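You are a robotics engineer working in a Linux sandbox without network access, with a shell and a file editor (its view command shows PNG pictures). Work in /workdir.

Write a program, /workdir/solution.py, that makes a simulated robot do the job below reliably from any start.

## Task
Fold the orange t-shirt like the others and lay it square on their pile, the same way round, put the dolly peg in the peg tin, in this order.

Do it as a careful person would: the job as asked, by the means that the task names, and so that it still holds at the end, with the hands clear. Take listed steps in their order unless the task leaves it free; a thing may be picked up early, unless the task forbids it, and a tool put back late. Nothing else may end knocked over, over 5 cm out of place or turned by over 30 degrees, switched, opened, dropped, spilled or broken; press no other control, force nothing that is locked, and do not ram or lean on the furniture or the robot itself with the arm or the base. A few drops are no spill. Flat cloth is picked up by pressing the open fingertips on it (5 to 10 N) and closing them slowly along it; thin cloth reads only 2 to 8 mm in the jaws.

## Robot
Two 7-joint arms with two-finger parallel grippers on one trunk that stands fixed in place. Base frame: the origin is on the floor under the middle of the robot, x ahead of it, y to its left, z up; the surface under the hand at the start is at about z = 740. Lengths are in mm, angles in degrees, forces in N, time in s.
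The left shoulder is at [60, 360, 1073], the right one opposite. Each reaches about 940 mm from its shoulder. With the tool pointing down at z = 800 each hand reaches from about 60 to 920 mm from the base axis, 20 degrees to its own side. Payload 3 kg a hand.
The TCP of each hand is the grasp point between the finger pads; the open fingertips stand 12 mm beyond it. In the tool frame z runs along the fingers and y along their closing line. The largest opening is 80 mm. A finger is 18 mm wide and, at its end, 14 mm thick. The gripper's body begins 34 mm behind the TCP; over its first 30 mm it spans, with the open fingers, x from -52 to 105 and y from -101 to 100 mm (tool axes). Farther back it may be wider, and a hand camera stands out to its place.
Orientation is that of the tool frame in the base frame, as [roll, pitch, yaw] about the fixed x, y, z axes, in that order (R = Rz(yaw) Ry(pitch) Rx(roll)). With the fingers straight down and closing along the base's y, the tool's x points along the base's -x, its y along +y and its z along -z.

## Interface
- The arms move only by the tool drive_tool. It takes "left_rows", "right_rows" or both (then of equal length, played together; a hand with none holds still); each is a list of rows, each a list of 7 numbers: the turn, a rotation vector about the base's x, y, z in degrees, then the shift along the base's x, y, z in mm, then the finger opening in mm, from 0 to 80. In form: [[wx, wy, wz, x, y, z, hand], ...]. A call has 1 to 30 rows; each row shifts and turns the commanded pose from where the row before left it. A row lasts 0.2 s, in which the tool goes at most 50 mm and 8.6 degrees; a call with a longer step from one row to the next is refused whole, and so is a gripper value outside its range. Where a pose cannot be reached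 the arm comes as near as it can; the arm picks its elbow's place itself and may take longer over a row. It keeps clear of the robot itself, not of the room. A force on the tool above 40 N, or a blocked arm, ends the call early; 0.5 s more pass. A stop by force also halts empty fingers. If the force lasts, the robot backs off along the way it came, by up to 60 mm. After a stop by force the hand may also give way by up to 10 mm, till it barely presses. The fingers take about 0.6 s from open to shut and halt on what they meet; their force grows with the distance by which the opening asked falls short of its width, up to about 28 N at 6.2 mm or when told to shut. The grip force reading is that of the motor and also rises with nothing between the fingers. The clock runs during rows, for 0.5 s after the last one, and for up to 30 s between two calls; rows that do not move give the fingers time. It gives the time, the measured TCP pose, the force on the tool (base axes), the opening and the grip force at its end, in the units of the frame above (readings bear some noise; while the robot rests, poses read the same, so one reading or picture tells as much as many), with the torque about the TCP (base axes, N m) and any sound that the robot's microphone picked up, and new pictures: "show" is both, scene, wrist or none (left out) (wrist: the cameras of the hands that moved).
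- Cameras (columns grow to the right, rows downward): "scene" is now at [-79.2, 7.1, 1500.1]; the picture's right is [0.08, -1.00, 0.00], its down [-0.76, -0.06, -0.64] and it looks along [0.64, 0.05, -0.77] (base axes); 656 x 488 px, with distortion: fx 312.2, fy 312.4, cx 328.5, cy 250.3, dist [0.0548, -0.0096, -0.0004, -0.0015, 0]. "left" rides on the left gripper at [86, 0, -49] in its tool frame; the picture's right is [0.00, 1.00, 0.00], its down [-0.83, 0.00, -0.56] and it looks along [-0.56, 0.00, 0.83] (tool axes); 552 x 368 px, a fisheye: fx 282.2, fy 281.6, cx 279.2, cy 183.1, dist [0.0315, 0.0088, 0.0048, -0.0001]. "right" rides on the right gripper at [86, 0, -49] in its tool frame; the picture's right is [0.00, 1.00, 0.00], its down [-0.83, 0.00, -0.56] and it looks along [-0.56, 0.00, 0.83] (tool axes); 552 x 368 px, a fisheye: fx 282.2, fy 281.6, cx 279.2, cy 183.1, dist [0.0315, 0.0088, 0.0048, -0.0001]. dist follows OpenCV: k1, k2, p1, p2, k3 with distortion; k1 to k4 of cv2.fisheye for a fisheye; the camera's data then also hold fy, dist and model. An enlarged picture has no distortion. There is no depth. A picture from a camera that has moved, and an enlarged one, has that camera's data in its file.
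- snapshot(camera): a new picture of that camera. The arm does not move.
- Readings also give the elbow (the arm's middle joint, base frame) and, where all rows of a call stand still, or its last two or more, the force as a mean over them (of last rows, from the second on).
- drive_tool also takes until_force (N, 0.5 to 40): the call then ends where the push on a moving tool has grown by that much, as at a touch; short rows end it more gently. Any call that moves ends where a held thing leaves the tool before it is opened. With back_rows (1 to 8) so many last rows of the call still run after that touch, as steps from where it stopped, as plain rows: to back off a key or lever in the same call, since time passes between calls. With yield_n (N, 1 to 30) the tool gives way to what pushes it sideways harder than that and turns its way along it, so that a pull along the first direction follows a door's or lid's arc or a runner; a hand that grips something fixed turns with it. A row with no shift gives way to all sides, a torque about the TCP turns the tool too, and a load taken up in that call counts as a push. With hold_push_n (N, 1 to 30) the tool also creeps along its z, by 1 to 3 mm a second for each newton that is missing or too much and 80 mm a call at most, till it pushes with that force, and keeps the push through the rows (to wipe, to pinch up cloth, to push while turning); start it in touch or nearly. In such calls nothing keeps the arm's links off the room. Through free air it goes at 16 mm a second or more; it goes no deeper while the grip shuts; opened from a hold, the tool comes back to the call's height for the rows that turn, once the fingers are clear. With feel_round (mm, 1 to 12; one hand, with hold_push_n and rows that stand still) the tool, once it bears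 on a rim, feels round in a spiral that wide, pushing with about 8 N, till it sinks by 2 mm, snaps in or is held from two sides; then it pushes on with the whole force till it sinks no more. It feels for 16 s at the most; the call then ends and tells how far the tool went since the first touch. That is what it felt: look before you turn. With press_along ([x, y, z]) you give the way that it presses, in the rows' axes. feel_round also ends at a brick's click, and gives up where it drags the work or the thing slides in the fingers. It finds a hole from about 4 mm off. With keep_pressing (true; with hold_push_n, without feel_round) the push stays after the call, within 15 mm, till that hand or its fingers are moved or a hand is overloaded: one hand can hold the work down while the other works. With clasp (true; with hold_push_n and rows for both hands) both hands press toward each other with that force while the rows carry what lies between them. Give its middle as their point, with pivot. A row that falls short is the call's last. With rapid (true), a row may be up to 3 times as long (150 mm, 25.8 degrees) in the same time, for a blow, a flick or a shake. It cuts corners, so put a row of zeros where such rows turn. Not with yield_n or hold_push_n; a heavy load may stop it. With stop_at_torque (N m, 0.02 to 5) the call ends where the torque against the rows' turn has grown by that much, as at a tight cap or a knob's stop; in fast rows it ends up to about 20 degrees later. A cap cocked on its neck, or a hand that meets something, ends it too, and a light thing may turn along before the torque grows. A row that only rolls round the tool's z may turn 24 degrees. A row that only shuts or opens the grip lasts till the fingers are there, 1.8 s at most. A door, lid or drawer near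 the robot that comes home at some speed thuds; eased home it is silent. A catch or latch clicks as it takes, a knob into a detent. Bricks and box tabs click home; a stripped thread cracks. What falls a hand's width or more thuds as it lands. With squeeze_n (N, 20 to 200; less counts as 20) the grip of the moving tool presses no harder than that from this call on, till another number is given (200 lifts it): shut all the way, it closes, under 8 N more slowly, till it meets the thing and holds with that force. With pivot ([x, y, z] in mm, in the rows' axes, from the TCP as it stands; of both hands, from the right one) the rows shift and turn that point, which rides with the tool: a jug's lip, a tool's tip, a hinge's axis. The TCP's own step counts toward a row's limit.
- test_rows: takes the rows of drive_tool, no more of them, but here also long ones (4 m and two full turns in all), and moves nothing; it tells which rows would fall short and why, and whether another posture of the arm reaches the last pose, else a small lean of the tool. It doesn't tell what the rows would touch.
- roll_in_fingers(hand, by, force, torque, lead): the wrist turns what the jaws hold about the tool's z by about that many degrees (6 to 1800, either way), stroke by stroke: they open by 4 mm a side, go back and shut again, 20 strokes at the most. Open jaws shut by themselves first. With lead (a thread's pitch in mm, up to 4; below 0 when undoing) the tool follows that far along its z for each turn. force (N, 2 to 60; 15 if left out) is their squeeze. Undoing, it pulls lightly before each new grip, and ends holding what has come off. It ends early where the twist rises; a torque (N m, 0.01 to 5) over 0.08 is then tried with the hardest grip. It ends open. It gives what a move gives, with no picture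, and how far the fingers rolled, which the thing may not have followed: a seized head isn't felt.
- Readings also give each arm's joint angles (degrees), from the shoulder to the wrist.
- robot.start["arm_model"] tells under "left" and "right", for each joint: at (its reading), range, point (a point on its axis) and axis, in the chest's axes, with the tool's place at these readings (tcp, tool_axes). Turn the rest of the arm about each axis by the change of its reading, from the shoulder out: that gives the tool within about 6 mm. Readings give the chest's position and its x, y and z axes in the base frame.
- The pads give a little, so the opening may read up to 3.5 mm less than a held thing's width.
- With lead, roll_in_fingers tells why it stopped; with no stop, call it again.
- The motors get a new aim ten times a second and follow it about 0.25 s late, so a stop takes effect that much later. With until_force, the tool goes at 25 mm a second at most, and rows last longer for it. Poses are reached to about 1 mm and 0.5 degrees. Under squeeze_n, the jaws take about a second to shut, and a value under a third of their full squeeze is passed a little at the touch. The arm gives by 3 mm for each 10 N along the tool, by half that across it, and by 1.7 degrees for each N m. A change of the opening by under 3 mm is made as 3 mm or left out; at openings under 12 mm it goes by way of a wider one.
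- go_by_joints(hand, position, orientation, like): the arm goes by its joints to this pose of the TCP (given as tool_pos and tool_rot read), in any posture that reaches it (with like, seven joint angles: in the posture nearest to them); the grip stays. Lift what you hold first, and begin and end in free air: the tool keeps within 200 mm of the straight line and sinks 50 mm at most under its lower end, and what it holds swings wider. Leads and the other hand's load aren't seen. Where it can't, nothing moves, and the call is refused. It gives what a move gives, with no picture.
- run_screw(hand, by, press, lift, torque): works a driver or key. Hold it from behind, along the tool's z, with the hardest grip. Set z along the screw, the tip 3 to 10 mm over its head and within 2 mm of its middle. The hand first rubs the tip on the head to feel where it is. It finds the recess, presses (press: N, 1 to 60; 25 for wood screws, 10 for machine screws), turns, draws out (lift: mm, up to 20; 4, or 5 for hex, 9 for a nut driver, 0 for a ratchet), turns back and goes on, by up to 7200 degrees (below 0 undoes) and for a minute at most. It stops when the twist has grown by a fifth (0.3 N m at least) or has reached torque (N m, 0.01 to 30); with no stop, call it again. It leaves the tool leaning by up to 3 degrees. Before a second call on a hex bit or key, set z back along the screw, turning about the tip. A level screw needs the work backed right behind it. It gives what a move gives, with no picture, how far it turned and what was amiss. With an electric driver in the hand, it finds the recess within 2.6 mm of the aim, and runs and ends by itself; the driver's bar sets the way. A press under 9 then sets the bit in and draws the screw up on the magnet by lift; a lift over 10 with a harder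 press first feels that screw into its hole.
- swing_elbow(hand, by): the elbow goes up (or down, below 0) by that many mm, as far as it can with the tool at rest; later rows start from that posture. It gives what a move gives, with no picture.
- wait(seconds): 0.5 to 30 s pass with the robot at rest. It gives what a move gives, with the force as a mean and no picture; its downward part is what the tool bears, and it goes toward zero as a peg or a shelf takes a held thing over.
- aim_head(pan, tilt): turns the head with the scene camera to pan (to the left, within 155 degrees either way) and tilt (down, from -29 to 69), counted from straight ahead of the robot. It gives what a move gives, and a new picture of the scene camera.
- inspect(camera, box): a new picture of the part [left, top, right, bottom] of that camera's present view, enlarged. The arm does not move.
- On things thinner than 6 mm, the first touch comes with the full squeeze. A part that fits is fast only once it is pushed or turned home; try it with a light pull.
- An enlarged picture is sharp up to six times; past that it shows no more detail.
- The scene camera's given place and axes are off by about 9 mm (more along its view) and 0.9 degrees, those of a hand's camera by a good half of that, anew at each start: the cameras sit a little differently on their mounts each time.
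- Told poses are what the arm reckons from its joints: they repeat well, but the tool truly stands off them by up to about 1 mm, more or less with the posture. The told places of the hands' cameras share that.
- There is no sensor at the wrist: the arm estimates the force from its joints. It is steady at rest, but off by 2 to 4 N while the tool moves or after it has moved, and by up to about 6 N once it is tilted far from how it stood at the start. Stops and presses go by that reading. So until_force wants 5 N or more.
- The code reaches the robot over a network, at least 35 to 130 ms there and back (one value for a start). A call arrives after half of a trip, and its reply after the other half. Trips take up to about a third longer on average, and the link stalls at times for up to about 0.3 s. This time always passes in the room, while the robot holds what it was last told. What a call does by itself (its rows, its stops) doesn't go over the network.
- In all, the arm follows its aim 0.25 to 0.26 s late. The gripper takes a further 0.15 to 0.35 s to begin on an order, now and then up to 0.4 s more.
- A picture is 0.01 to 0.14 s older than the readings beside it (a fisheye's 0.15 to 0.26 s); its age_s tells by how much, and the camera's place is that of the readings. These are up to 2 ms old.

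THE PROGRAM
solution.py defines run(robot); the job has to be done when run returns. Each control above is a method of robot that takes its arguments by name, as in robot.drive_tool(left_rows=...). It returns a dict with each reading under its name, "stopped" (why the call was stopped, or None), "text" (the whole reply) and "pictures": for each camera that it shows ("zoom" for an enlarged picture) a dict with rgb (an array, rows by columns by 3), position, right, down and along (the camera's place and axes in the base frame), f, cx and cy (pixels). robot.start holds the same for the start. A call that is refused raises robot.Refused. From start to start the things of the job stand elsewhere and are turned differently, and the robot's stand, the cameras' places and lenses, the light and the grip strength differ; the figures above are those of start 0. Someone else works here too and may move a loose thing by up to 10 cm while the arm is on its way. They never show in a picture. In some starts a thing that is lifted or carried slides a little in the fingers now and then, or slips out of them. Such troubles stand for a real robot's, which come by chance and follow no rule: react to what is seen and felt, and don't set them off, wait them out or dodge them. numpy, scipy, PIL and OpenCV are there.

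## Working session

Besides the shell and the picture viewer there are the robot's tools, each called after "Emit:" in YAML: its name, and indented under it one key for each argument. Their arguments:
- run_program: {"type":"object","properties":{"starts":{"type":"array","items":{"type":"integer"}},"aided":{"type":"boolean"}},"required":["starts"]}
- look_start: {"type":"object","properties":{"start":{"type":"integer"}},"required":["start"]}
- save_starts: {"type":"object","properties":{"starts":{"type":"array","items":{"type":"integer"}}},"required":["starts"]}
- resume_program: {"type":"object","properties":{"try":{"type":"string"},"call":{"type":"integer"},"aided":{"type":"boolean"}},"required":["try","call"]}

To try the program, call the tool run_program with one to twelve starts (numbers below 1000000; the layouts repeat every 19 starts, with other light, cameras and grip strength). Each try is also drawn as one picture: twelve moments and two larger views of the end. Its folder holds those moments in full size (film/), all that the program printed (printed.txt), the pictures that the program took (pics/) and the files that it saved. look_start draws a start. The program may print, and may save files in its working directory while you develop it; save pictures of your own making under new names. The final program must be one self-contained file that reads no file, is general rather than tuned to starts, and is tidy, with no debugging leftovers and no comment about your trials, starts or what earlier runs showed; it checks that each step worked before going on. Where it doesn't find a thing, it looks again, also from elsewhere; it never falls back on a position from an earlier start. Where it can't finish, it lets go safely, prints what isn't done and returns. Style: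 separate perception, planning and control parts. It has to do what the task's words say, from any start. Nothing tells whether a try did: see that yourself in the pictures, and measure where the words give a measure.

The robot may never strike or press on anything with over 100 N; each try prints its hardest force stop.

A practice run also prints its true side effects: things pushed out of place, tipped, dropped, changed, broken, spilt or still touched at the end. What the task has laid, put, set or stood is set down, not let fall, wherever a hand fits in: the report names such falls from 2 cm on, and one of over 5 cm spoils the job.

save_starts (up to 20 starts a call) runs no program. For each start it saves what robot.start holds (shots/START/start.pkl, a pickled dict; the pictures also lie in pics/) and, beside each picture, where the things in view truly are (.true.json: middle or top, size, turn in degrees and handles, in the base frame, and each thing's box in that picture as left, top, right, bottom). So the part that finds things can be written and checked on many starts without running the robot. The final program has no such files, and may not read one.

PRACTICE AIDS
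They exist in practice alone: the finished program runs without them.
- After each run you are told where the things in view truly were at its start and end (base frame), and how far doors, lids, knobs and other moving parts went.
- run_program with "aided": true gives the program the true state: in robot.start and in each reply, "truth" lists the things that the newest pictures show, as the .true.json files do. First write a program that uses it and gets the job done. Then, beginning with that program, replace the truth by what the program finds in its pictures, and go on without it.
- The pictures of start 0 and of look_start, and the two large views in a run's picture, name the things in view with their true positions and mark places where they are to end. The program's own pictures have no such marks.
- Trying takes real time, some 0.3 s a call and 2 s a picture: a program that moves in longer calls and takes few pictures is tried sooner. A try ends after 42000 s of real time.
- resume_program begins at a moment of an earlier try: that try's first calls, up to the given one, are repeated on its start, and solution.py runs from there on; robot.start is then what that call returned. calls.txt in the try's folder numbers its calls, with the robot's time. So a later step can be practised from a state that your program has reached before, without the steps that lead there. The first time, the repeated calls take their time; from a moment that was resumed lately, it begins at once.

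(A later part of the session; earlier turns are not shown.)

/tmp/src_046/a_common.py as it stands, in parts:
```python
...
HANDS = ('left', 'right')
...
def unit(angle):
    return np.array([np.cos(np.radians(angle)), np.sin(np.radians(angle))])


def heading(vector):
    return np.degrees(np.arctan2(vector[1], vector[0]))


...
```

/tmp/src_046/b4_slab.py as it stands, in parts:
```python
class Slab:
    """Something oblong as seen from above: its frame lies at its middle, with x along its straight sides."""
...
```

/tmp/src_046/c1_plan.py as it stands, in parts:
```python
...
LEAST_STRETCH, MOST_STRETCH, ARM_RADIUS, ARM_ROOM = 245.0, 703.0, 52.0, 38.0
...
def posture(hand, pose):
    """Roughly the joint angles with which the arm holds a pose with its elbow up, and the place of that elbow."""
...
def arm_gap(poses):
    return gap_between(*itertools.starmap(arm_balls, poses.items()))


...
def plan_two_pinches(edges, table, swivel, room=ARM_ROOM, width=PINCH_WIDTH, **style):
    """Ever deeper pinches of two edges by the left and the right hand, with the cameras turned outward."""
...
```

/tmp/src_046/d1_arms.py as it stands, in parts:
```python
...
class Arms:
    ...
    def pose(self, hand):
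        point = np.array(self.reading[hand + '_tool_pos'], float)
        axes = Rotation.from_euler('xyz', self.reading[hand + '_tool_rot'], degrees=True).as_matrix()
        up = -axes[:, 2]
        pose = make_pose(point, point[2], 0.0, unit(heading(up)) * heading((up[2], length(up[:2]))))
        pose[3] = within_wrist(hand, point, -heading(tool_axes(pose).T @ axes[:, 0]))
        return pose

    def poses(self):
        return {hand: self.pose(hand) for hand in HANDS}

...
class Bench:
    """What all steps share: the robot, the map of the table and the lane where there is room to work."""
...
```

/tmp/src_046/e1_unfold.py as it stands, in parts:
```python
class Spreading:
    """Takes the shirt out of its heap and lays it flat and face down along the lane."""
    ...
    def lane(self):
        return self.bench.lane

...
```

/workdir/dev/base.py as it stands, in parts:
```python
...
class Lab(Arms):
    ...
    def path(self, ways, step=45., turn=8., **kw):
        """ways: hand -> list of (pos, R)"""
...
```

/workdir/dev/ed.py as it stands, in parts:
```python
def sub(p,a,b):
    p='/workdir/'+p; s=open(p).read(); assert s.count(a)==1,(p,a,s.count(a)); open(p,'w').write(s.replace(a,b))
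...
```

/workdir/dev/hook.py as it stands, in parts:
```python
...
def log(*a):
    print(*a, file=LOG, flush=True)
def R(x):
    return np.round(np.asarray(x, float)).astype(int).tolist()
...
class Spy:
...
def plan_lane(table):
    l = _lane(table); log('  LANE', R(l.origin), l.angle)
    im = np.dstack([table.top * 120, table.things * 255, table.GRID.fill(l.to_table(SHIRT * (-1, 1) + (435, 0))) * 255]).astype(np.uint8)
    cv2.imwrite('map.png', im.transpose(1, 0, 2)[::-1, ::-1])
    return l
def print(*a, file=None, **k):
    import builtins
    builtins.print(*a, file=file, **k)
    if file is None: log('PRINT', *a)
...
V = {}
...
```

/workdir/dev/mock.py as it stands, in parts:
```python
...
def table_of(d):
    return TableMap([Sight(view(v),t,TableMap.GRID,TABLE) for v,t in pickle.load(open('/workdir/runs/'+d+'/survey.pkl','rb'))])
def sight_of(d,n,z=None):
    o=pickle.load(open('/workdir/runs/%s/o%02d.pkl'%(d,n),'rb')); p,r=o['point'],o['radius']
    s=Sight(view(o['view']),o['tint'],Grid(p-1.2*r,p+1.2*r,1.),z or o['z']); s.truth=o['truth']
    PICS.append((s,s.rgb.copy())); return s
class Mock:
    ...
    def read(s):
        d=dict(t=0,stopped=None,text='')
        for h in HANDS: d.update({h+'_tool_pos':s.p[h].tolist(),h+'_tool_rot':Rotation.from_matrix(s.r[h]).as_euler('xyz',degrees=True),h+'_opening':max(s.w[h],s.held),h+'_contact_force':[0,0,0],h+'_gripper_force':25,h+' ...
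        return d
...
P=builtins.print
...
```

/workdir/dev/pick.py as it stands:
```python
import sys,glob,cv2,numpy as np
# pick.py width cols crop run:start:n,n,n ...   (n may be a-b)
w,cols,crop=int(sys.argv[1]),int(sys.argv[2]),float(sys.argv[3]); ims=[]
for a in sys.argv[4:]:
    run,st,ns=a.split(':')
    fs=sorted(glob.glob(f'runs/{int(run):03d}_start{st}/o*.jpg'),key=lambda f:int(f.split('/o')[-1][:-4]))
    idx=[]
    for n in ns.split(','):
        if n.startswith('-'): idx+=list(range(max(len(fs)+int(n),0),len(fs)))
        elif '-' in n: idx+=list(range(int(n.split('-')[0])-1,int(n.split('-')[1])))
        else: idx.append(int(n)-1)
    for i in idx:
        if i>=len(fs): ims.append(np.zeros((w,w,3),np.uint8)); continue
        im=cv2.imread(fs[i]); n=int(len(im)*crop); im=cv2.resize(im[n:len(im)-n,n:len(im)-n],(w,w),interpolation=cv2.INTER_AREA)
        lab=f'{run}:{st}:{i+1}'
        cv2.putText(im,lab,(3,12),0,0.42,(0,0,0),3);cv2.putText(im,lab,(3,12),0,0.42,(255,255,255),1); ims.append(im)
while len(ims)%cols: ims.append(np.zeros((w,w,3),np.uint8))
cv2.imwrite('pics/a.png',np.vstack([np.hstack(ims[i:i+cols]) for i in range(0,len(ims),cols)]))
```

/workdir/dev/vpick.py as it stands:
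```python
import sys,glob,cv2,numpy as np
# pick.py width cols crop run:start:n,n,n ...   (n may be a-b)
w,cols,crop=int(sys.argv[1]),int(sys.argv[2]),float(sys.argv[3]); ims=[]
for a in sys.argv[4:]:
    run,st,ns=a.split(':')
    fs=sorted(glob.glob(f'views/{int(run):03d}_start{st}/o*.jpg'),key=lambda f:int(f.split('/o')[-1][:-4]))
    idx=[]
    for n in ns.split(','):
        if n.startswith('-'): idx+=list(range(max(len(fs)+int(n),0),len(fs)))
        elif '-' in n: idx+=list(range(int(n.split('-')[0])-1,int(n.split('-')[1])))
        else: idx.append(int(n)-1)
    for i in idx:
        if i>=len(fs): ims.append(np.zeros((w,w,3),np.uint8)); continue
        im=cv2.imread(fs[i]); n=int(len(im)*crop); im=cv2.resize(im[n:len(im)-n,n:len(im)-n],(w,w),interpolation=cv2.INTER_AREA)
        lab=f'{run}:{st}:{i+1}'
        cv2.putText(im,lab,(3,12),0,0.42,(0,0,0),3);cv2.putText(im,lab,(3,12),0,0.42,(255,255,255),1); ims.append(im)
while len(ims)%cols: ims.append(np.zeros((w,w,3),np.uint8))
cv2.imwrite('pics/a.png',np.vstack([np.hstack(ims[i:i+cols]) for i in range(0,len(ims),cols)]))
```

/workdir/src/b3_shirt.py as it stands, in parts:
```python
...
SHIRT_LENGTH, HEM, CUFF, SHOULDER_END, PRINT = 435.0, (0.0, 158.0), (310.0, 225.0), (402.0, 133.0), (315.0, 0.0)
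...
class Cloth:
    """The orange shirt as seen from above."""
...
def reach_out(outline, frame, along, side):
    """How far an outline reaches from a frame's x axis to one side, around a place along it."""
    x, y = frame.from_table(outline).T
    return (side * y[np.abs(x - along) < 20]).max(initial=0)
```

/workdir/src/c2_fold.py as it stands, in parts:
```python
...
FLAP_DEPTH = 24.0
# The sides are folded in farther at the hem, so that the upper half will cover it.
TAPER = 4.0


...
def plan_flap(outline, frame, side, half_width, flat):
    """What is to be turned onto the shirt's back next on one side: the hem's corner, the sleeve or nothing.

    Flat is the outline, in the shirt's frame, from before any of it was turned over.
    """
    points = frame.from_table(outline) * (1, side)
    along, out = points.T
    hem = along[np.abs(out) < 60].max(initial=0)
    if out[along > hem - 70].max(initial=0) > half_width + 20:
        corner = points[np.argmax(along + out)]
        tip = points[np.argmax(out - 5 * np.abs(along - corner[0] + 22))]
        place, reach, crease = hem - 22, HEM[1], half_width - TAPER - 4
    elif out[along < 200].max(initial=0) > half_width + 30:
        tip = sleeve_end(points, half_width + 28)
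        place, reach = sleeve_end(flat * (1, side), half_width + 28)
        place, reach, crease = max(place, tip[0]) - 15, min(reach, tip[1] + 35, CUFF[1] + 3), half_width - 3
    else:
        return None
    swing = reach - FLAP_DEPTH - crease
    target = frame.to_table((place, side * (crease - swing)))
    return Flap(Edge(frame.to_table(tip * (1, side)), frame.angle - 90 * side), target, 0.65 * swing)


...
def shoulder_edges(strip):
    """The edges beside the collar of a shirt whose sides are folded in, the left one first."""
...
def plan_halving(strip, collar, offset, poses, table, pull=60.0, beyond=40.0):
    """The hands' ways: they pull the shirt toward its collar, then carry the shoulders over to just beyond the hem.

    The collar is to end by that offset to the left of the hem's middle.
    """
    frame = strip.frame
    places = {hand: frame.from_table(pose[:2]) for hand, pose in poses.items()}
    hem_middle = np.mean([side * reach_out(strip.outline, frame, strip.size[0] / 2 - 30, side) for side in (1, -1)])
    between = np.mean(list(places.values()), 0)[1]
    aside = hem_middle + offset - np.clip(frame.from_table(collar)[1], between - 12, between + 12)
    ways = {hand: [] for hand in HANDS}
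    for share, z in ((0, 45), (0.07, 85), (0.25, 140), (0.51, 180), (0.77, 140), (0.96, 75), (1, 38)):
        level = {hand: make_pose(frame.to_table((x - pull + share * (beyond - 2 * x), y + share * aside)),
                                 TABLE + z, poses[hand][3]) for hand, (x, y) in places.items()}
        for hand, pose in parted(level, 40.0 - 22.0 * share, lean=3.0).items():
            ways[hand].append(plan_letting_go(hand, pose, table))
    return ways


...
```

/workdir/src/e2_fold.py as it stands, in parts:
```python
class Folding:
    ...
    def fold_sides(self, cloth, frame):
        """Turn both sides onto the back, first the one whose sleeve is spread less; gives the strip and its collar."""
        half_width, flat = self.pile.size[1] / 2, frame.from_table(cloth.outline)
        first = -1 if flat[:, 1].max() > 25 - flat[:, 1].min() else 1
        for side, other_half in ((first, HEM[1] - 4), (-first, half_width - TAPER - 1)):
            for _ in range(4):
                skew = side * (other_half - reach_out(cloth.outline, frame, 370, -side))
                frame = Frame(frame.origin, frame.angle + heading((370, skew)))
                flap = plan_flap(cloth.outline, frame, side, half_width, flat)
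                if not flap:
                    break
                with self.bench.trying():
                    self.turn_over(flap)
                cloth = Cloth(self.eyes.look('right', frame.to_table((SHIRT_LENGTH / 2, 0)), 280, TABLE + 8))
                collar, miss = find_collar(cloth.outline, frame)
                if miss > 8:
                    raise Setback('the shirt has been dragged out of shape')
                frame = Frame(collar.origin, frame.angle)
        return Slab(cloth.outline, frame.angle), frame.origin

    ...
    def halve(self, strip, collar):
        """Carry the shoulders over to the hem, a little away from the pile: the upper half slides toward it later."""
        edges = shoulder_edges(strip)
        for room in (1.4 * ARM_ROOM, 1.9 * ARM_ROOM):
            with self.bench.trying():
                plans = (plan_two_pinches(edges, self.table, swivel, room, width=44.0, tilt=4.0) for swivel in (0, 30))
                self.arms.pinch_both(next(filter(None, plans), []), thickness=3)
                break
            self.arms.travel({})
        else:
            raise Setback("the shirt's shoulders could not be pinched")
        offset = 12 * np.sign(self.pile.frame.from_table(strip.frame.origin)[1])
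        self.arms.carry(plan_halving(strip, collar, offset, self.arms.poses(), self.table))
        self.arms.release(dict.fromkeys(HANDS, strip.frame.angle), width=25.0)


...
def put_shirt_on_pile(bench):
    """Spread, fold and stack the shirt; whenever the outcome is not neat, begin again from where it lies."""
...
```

```bash
cd /workdir && cat > /tmp/g.py <<'E'
exec(open('/workdir/dev/mock.py').read())
for d in sorted(glob.glob('/workdir/views/046_*')):
    L=open(d+'/log.txt').read().split('\n')[:-1]; d='../views/'+os.path.basename(d); t=table_of(d); lane=plan_lane(t)
    for i,l in enumerate(L):
        if ' FOLD' in l and ' H 520' in L[i-1]:
            c=Cloth(sight_of(d,i)); strip=Slab(c.outline,lane.angle); e=shoulder_edges(strip)
            p=next(filter(None,(plan_two_pinches(e,t,sw,1.4*ARM_ROOM,width=44.,tilt=4.) for sw in (0,30))),None)
            w=[R(sum(reach_out(c.outline,strip.frame,x-strip.size[0]/2,s) for s in (1,-1))) for x in (40,120,200,300,390)]
            P(d[-3:],i,w,R(strip.size[1]),'->',re.search(r'\[\d+, (\d+)',l)[1],*([R(p[0]['left'].pose[[0,1,3,4,5]]),R(p[0]['right'].pose[[0,1,3,4,5]]),R([arm_gap({h:q[h].pose for h in HANDS}) for q in p[:1]])] if p else []))
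E
python /tmp/g.py
```

```text
303 10 [165, 182, 190, 186, 169] 191 -> 200 [399, -24, -83, -6, 14] [409, -149, 97, -3, -12] [53]
303 21 [183, 184, 174, 160, 165] 187 -> 199 [419, -53, -76, -6, 8] [447, -194, 104, -3, -4] [54]
303 43 [164, 165, 159, 161, 159] 168 -> 180 [389, -44, -80, -6, 11] [419, -164, 100, -1, -15] [52]
304 10 [146, 161, 170, 168, 167] 172 -> 177 [344, 7, -81, -7, 17] [354, -99, 99, -1, -18] [44]
305 10 [163, 177, 180, 175, 170] 180 -> 191 [331, -133, -70, -10, 16] [371, -249, 110, 0, -13] [54]
306 10 [154, 161, 163, 158, 157] 166 -> 177 [446, 49, -88, -5, 18] [443, -65, 92, -3, -18] [52]
307 10 [195, 201, 197, 189, 173] 203 -> 210 [334, -255, -74, -7, 10] [371, -406, 106, 1, -18] [54]
307 21 [158, 166, 172, 171, 173] 174 -> 183 [344, -306, -68, -10, 15] [369, -424, 112, 3, -18] [40]
308 10 [154, 172, 174, 178, 172] 178 -> 191 [305, -369, -64, -11, 14] [334, -481, 116, 4, -18] [38]
308 26 [198, 203, 191, 181, 168] 207 -> 197 [315, -323, -70, -8, 10] [372, -471, 110, 2, -18] [56]
308 52 [177, 192, 180, 180, 167] 193 -> 206 [323, -332, -73, -9, 16] [353, -466, 107, 1, -18] [58]
308 72 [161, 174, 184, 176, 164] 184 -> 209 [320, -332, -72, -9, 16] [342, -452, 108, 2, -18] [43]
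308 83 [173, 177, 181, 179, 166] 181 -> 192 [317, -371, -70, -10, 16] [367, -495, 110, 2, -18] [57]
309 11 [164, 184, 188, 183, 169] 189 -> 226 [346, -165, -72, -9, 16] [393, -280, 108, 1, -15] [53]
309 24 [170, 175, 180, 172, 173] 182 -> 195 [331, -140, -80, -7, 17] [362, -266, 100, -4, -1] [47]
309 43 [169, 172, 174, 169, 161] 174 -> 187 [349, -139, -74, -9, 16] [379, -264, 106, -2, -7] [53]
310 10 [166, 184, 192, 184, 170] 192 -> 202 [447, 60, -89, -4, 12] [442, -66, 91, -4, -15] [54]
310 29 [186, 190, 187, 184, 163] 191 -> 213 [466, 79, -94, -4, 0] [451, -66, 86, -5, -15] [55]
310 42 [173, 167, 170, 164, 154] 173 -> 217 [472, 93, -94, -4, 3] [454, -39, 86, -5, -18] [54]
310 60 [160, 172, 180, 178, 153] 182 -> 200 [442, 59, -93, -3, 15] [442, -62, 87, -5, -15] [52]
311 10 [162, 176, 179, 178, 168] 182 -> 185 [396, -147, -74, -8, 13] [418, -267, 106, 0, -16] [53]
312 28 [161, 171, 164, 168, 149] 175 -> 199 [398, -17, -62, -11, 11] [445, -129, 118, 4, -15] [52]
312 43 [163, 167, 162, 161, 152] 169 -> 199 [362, -14, -67, -10, 12] [407, -129, 113, 1, -13] [51]
312 72 [181, 184, 189, 187, 176] 189 -> 221 [376, -20, -59, -13, 13] [443, -144, 121, -3, -2] [51]
312 83 [163, 166, 173, 169, 155] 175 -> 192 [374, -4, -75, -7, 11] [409, -123, 105, 0, -16] [51]
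312 122 [170, 176, 173, 175, 166] 192 -> 200 [373, -11, -63, -9, 9] [412, -136, 117, 1, -10] [52]
312 139 [161, 160, 167, 166, 154] 169 -> 202 [375, -27, -70, -9, 13] [428, -137, 110, 1, -15] [53]
312 152 [177, 181, 181, 182, 170] 187 -> 198 [375, -14, -67, -7, 7] [425, -142, 113, -1, -7] [51]
313 10 [132, 146, 159, 169, 166] 174 -> 174 [311, 122, -93, -3, 18] [294, 31, 87, -5, -18] [31]
314 10 [153, 175, 186, 179, 161] 186 -> 198 [435, -9, -85, -6, 18] [442, -121, 95, -2, -18] [51]
314 28 [150, 165, 174, 177, 170] 178 -> 196 [458, -19, -84, -6, 17] [467, -128, 96, -2, -18] [48]
314 50 [151, 156, 168, 171, 169] 171 -> 192 [445, -13, -79, -7, 17] [462, -123, 101, -1, -18] [49]
314 65 [189, 195, 204, 193, 168] 205 -> 221 [469, 48, -92, -4, 9] [452, -100, 88, -4, -3] [52]
314 74 [166, 166, 164, 171, 163] 172 -> 189 [458, -11, -85, -5, 9] [465, -137, 95, -2, -18] [54]
```

```bash
cd /workdir && python dev/vpick.py 240 8 0.05 046:310:16-23 046:310:46-53 046:308:12-19 046:312:45-52 046:312:53-60
```

```text
(no output)
```

View /workdir/pics/a.png

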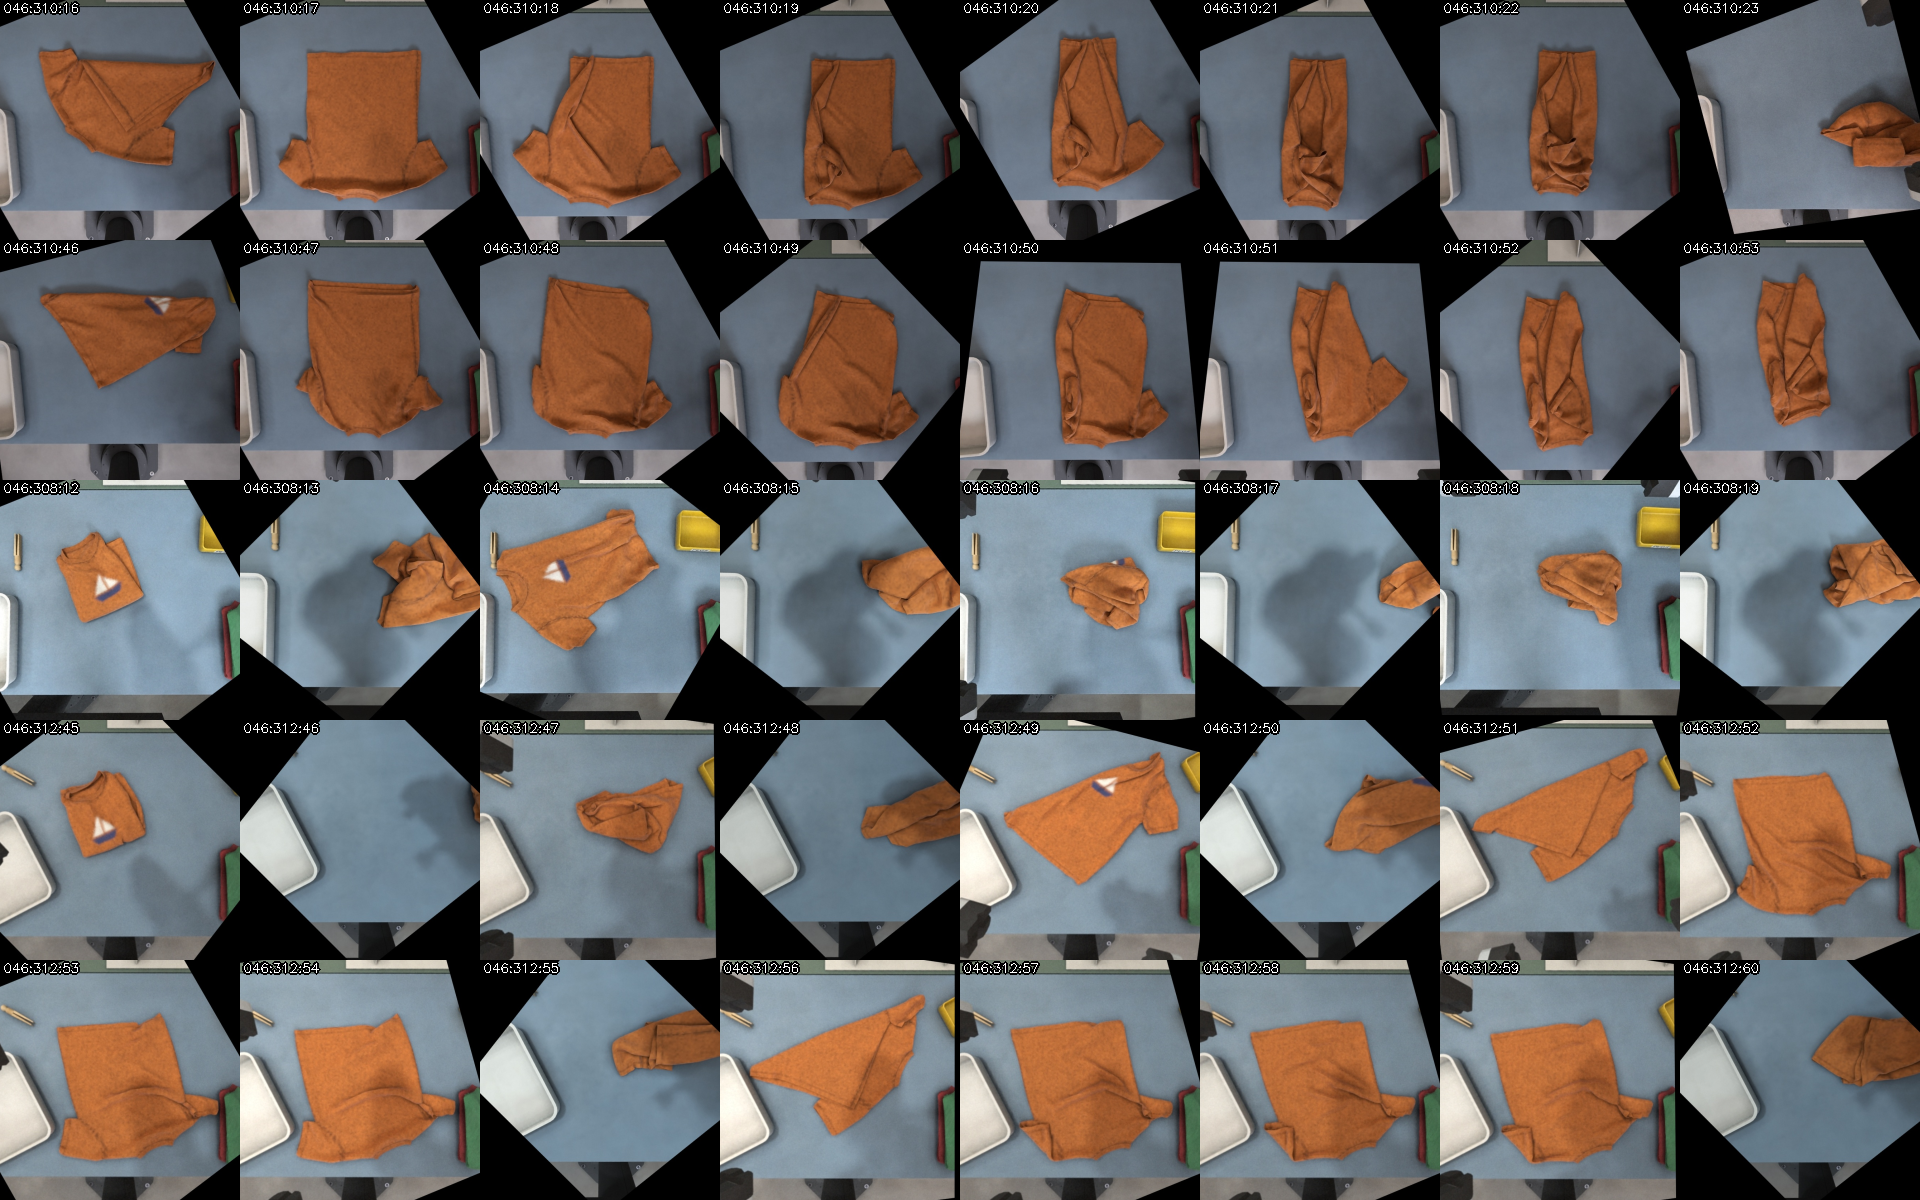

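```bash
cd /workdir && python - <<'E'
exec(open('dev/ed.py').read())
sub('src/c2_fold.py',"# The sides are folded in farther at the hem, so that the upper half will cover it.\nTAPER = 4.0\n",
    "# How far within the pile's width the creases lie: they spread later, and the upper half is to cover the hem.\nSLEEVE_INSET, HEM_INSET = 7.0, 10.0\n")
sub('src/c2_fold.py',"half_width - TAPER - 4","half_width - HEM_INSET")
sub('src/c2_fold.py',"max(place, tip[0]) - 15, min(reach, tip[1] + 35, CUFF[1] + 3), half_width - 3","max(place, tip[0]) - 24, min(reach, tip[1] + 35, CUFF[1] + 3), half_width - SLEEVE_INSET")
sub('src/e2_fold.py',"half_width - TAPER - 1","half_width - HEM_INSET + 3")
sub('src/e2_fold.py',"offset = 12 *","offset = 9 *")
sub('src/c2_fold.py',"40.0 - 22.0 * share","58.0 - 40.0 * share")
E
awk 'length>120' src/*.py
cat > dev/t14.py <<'E'
PATIENCE = 0.0
_halving = plan_halving
def plan_halving(strip, collar, offset, poses, table):
    a = V['arms']; d = unit(heading(poses['right'] - poses['left']))
    r = a.robot._r.test_rows(left_rows=[[0, 0, 0, 2 * d[0], 2 * d[1], 0, 0]] * 30)
    import re
    m = re.search(r'row (\d+)', r['text'])
    log('  GAP %.0f' % arm_gap(poses), 'free', m and 2 * int(m[1]), *[R(poses[h]) for h in HANDS], *[R(np.array(a.reading[h + '_joint angles']) - posture(h, poses[h])[0]) for h in HANDS], r['text'][:100].replace('\n', ' '))
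    return _halving(strip, collar, offset, poses, table)
def run(robot):
    bench = Bench(Spy(robot)); V['arms'] = bench.arms
    try: put_shirt_on_pile(bench)
    except Setback as e: print(e)
_look2 = Spreading.look
def look2(self):
    if self.arms.reading['t'] > 420: raise SystemExit
    return _look2(self)
Spreading.look = look2
E
python /tmp/q.py; sh dev/mk.sh dev/t14.py
```

```text
227 Frame(origin=array([748.5, -21.8]), angle=np.float64(9.766532723904636)) 3.728679895401001
-> the shirt does not lie square on the pile
212 Frame(origin=array([ 678.9, -257.6]), angle=np.float64(22.638553815961156)) 3.969775915145874
-> 
Setback: the orange shirt is not in sight
-> 
-> 
214 Frame(origin=array([673.3, -93.3]), angle=np.float64(18.740789160212447)) 3.514857530593872
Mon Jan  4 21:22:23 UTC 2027
```

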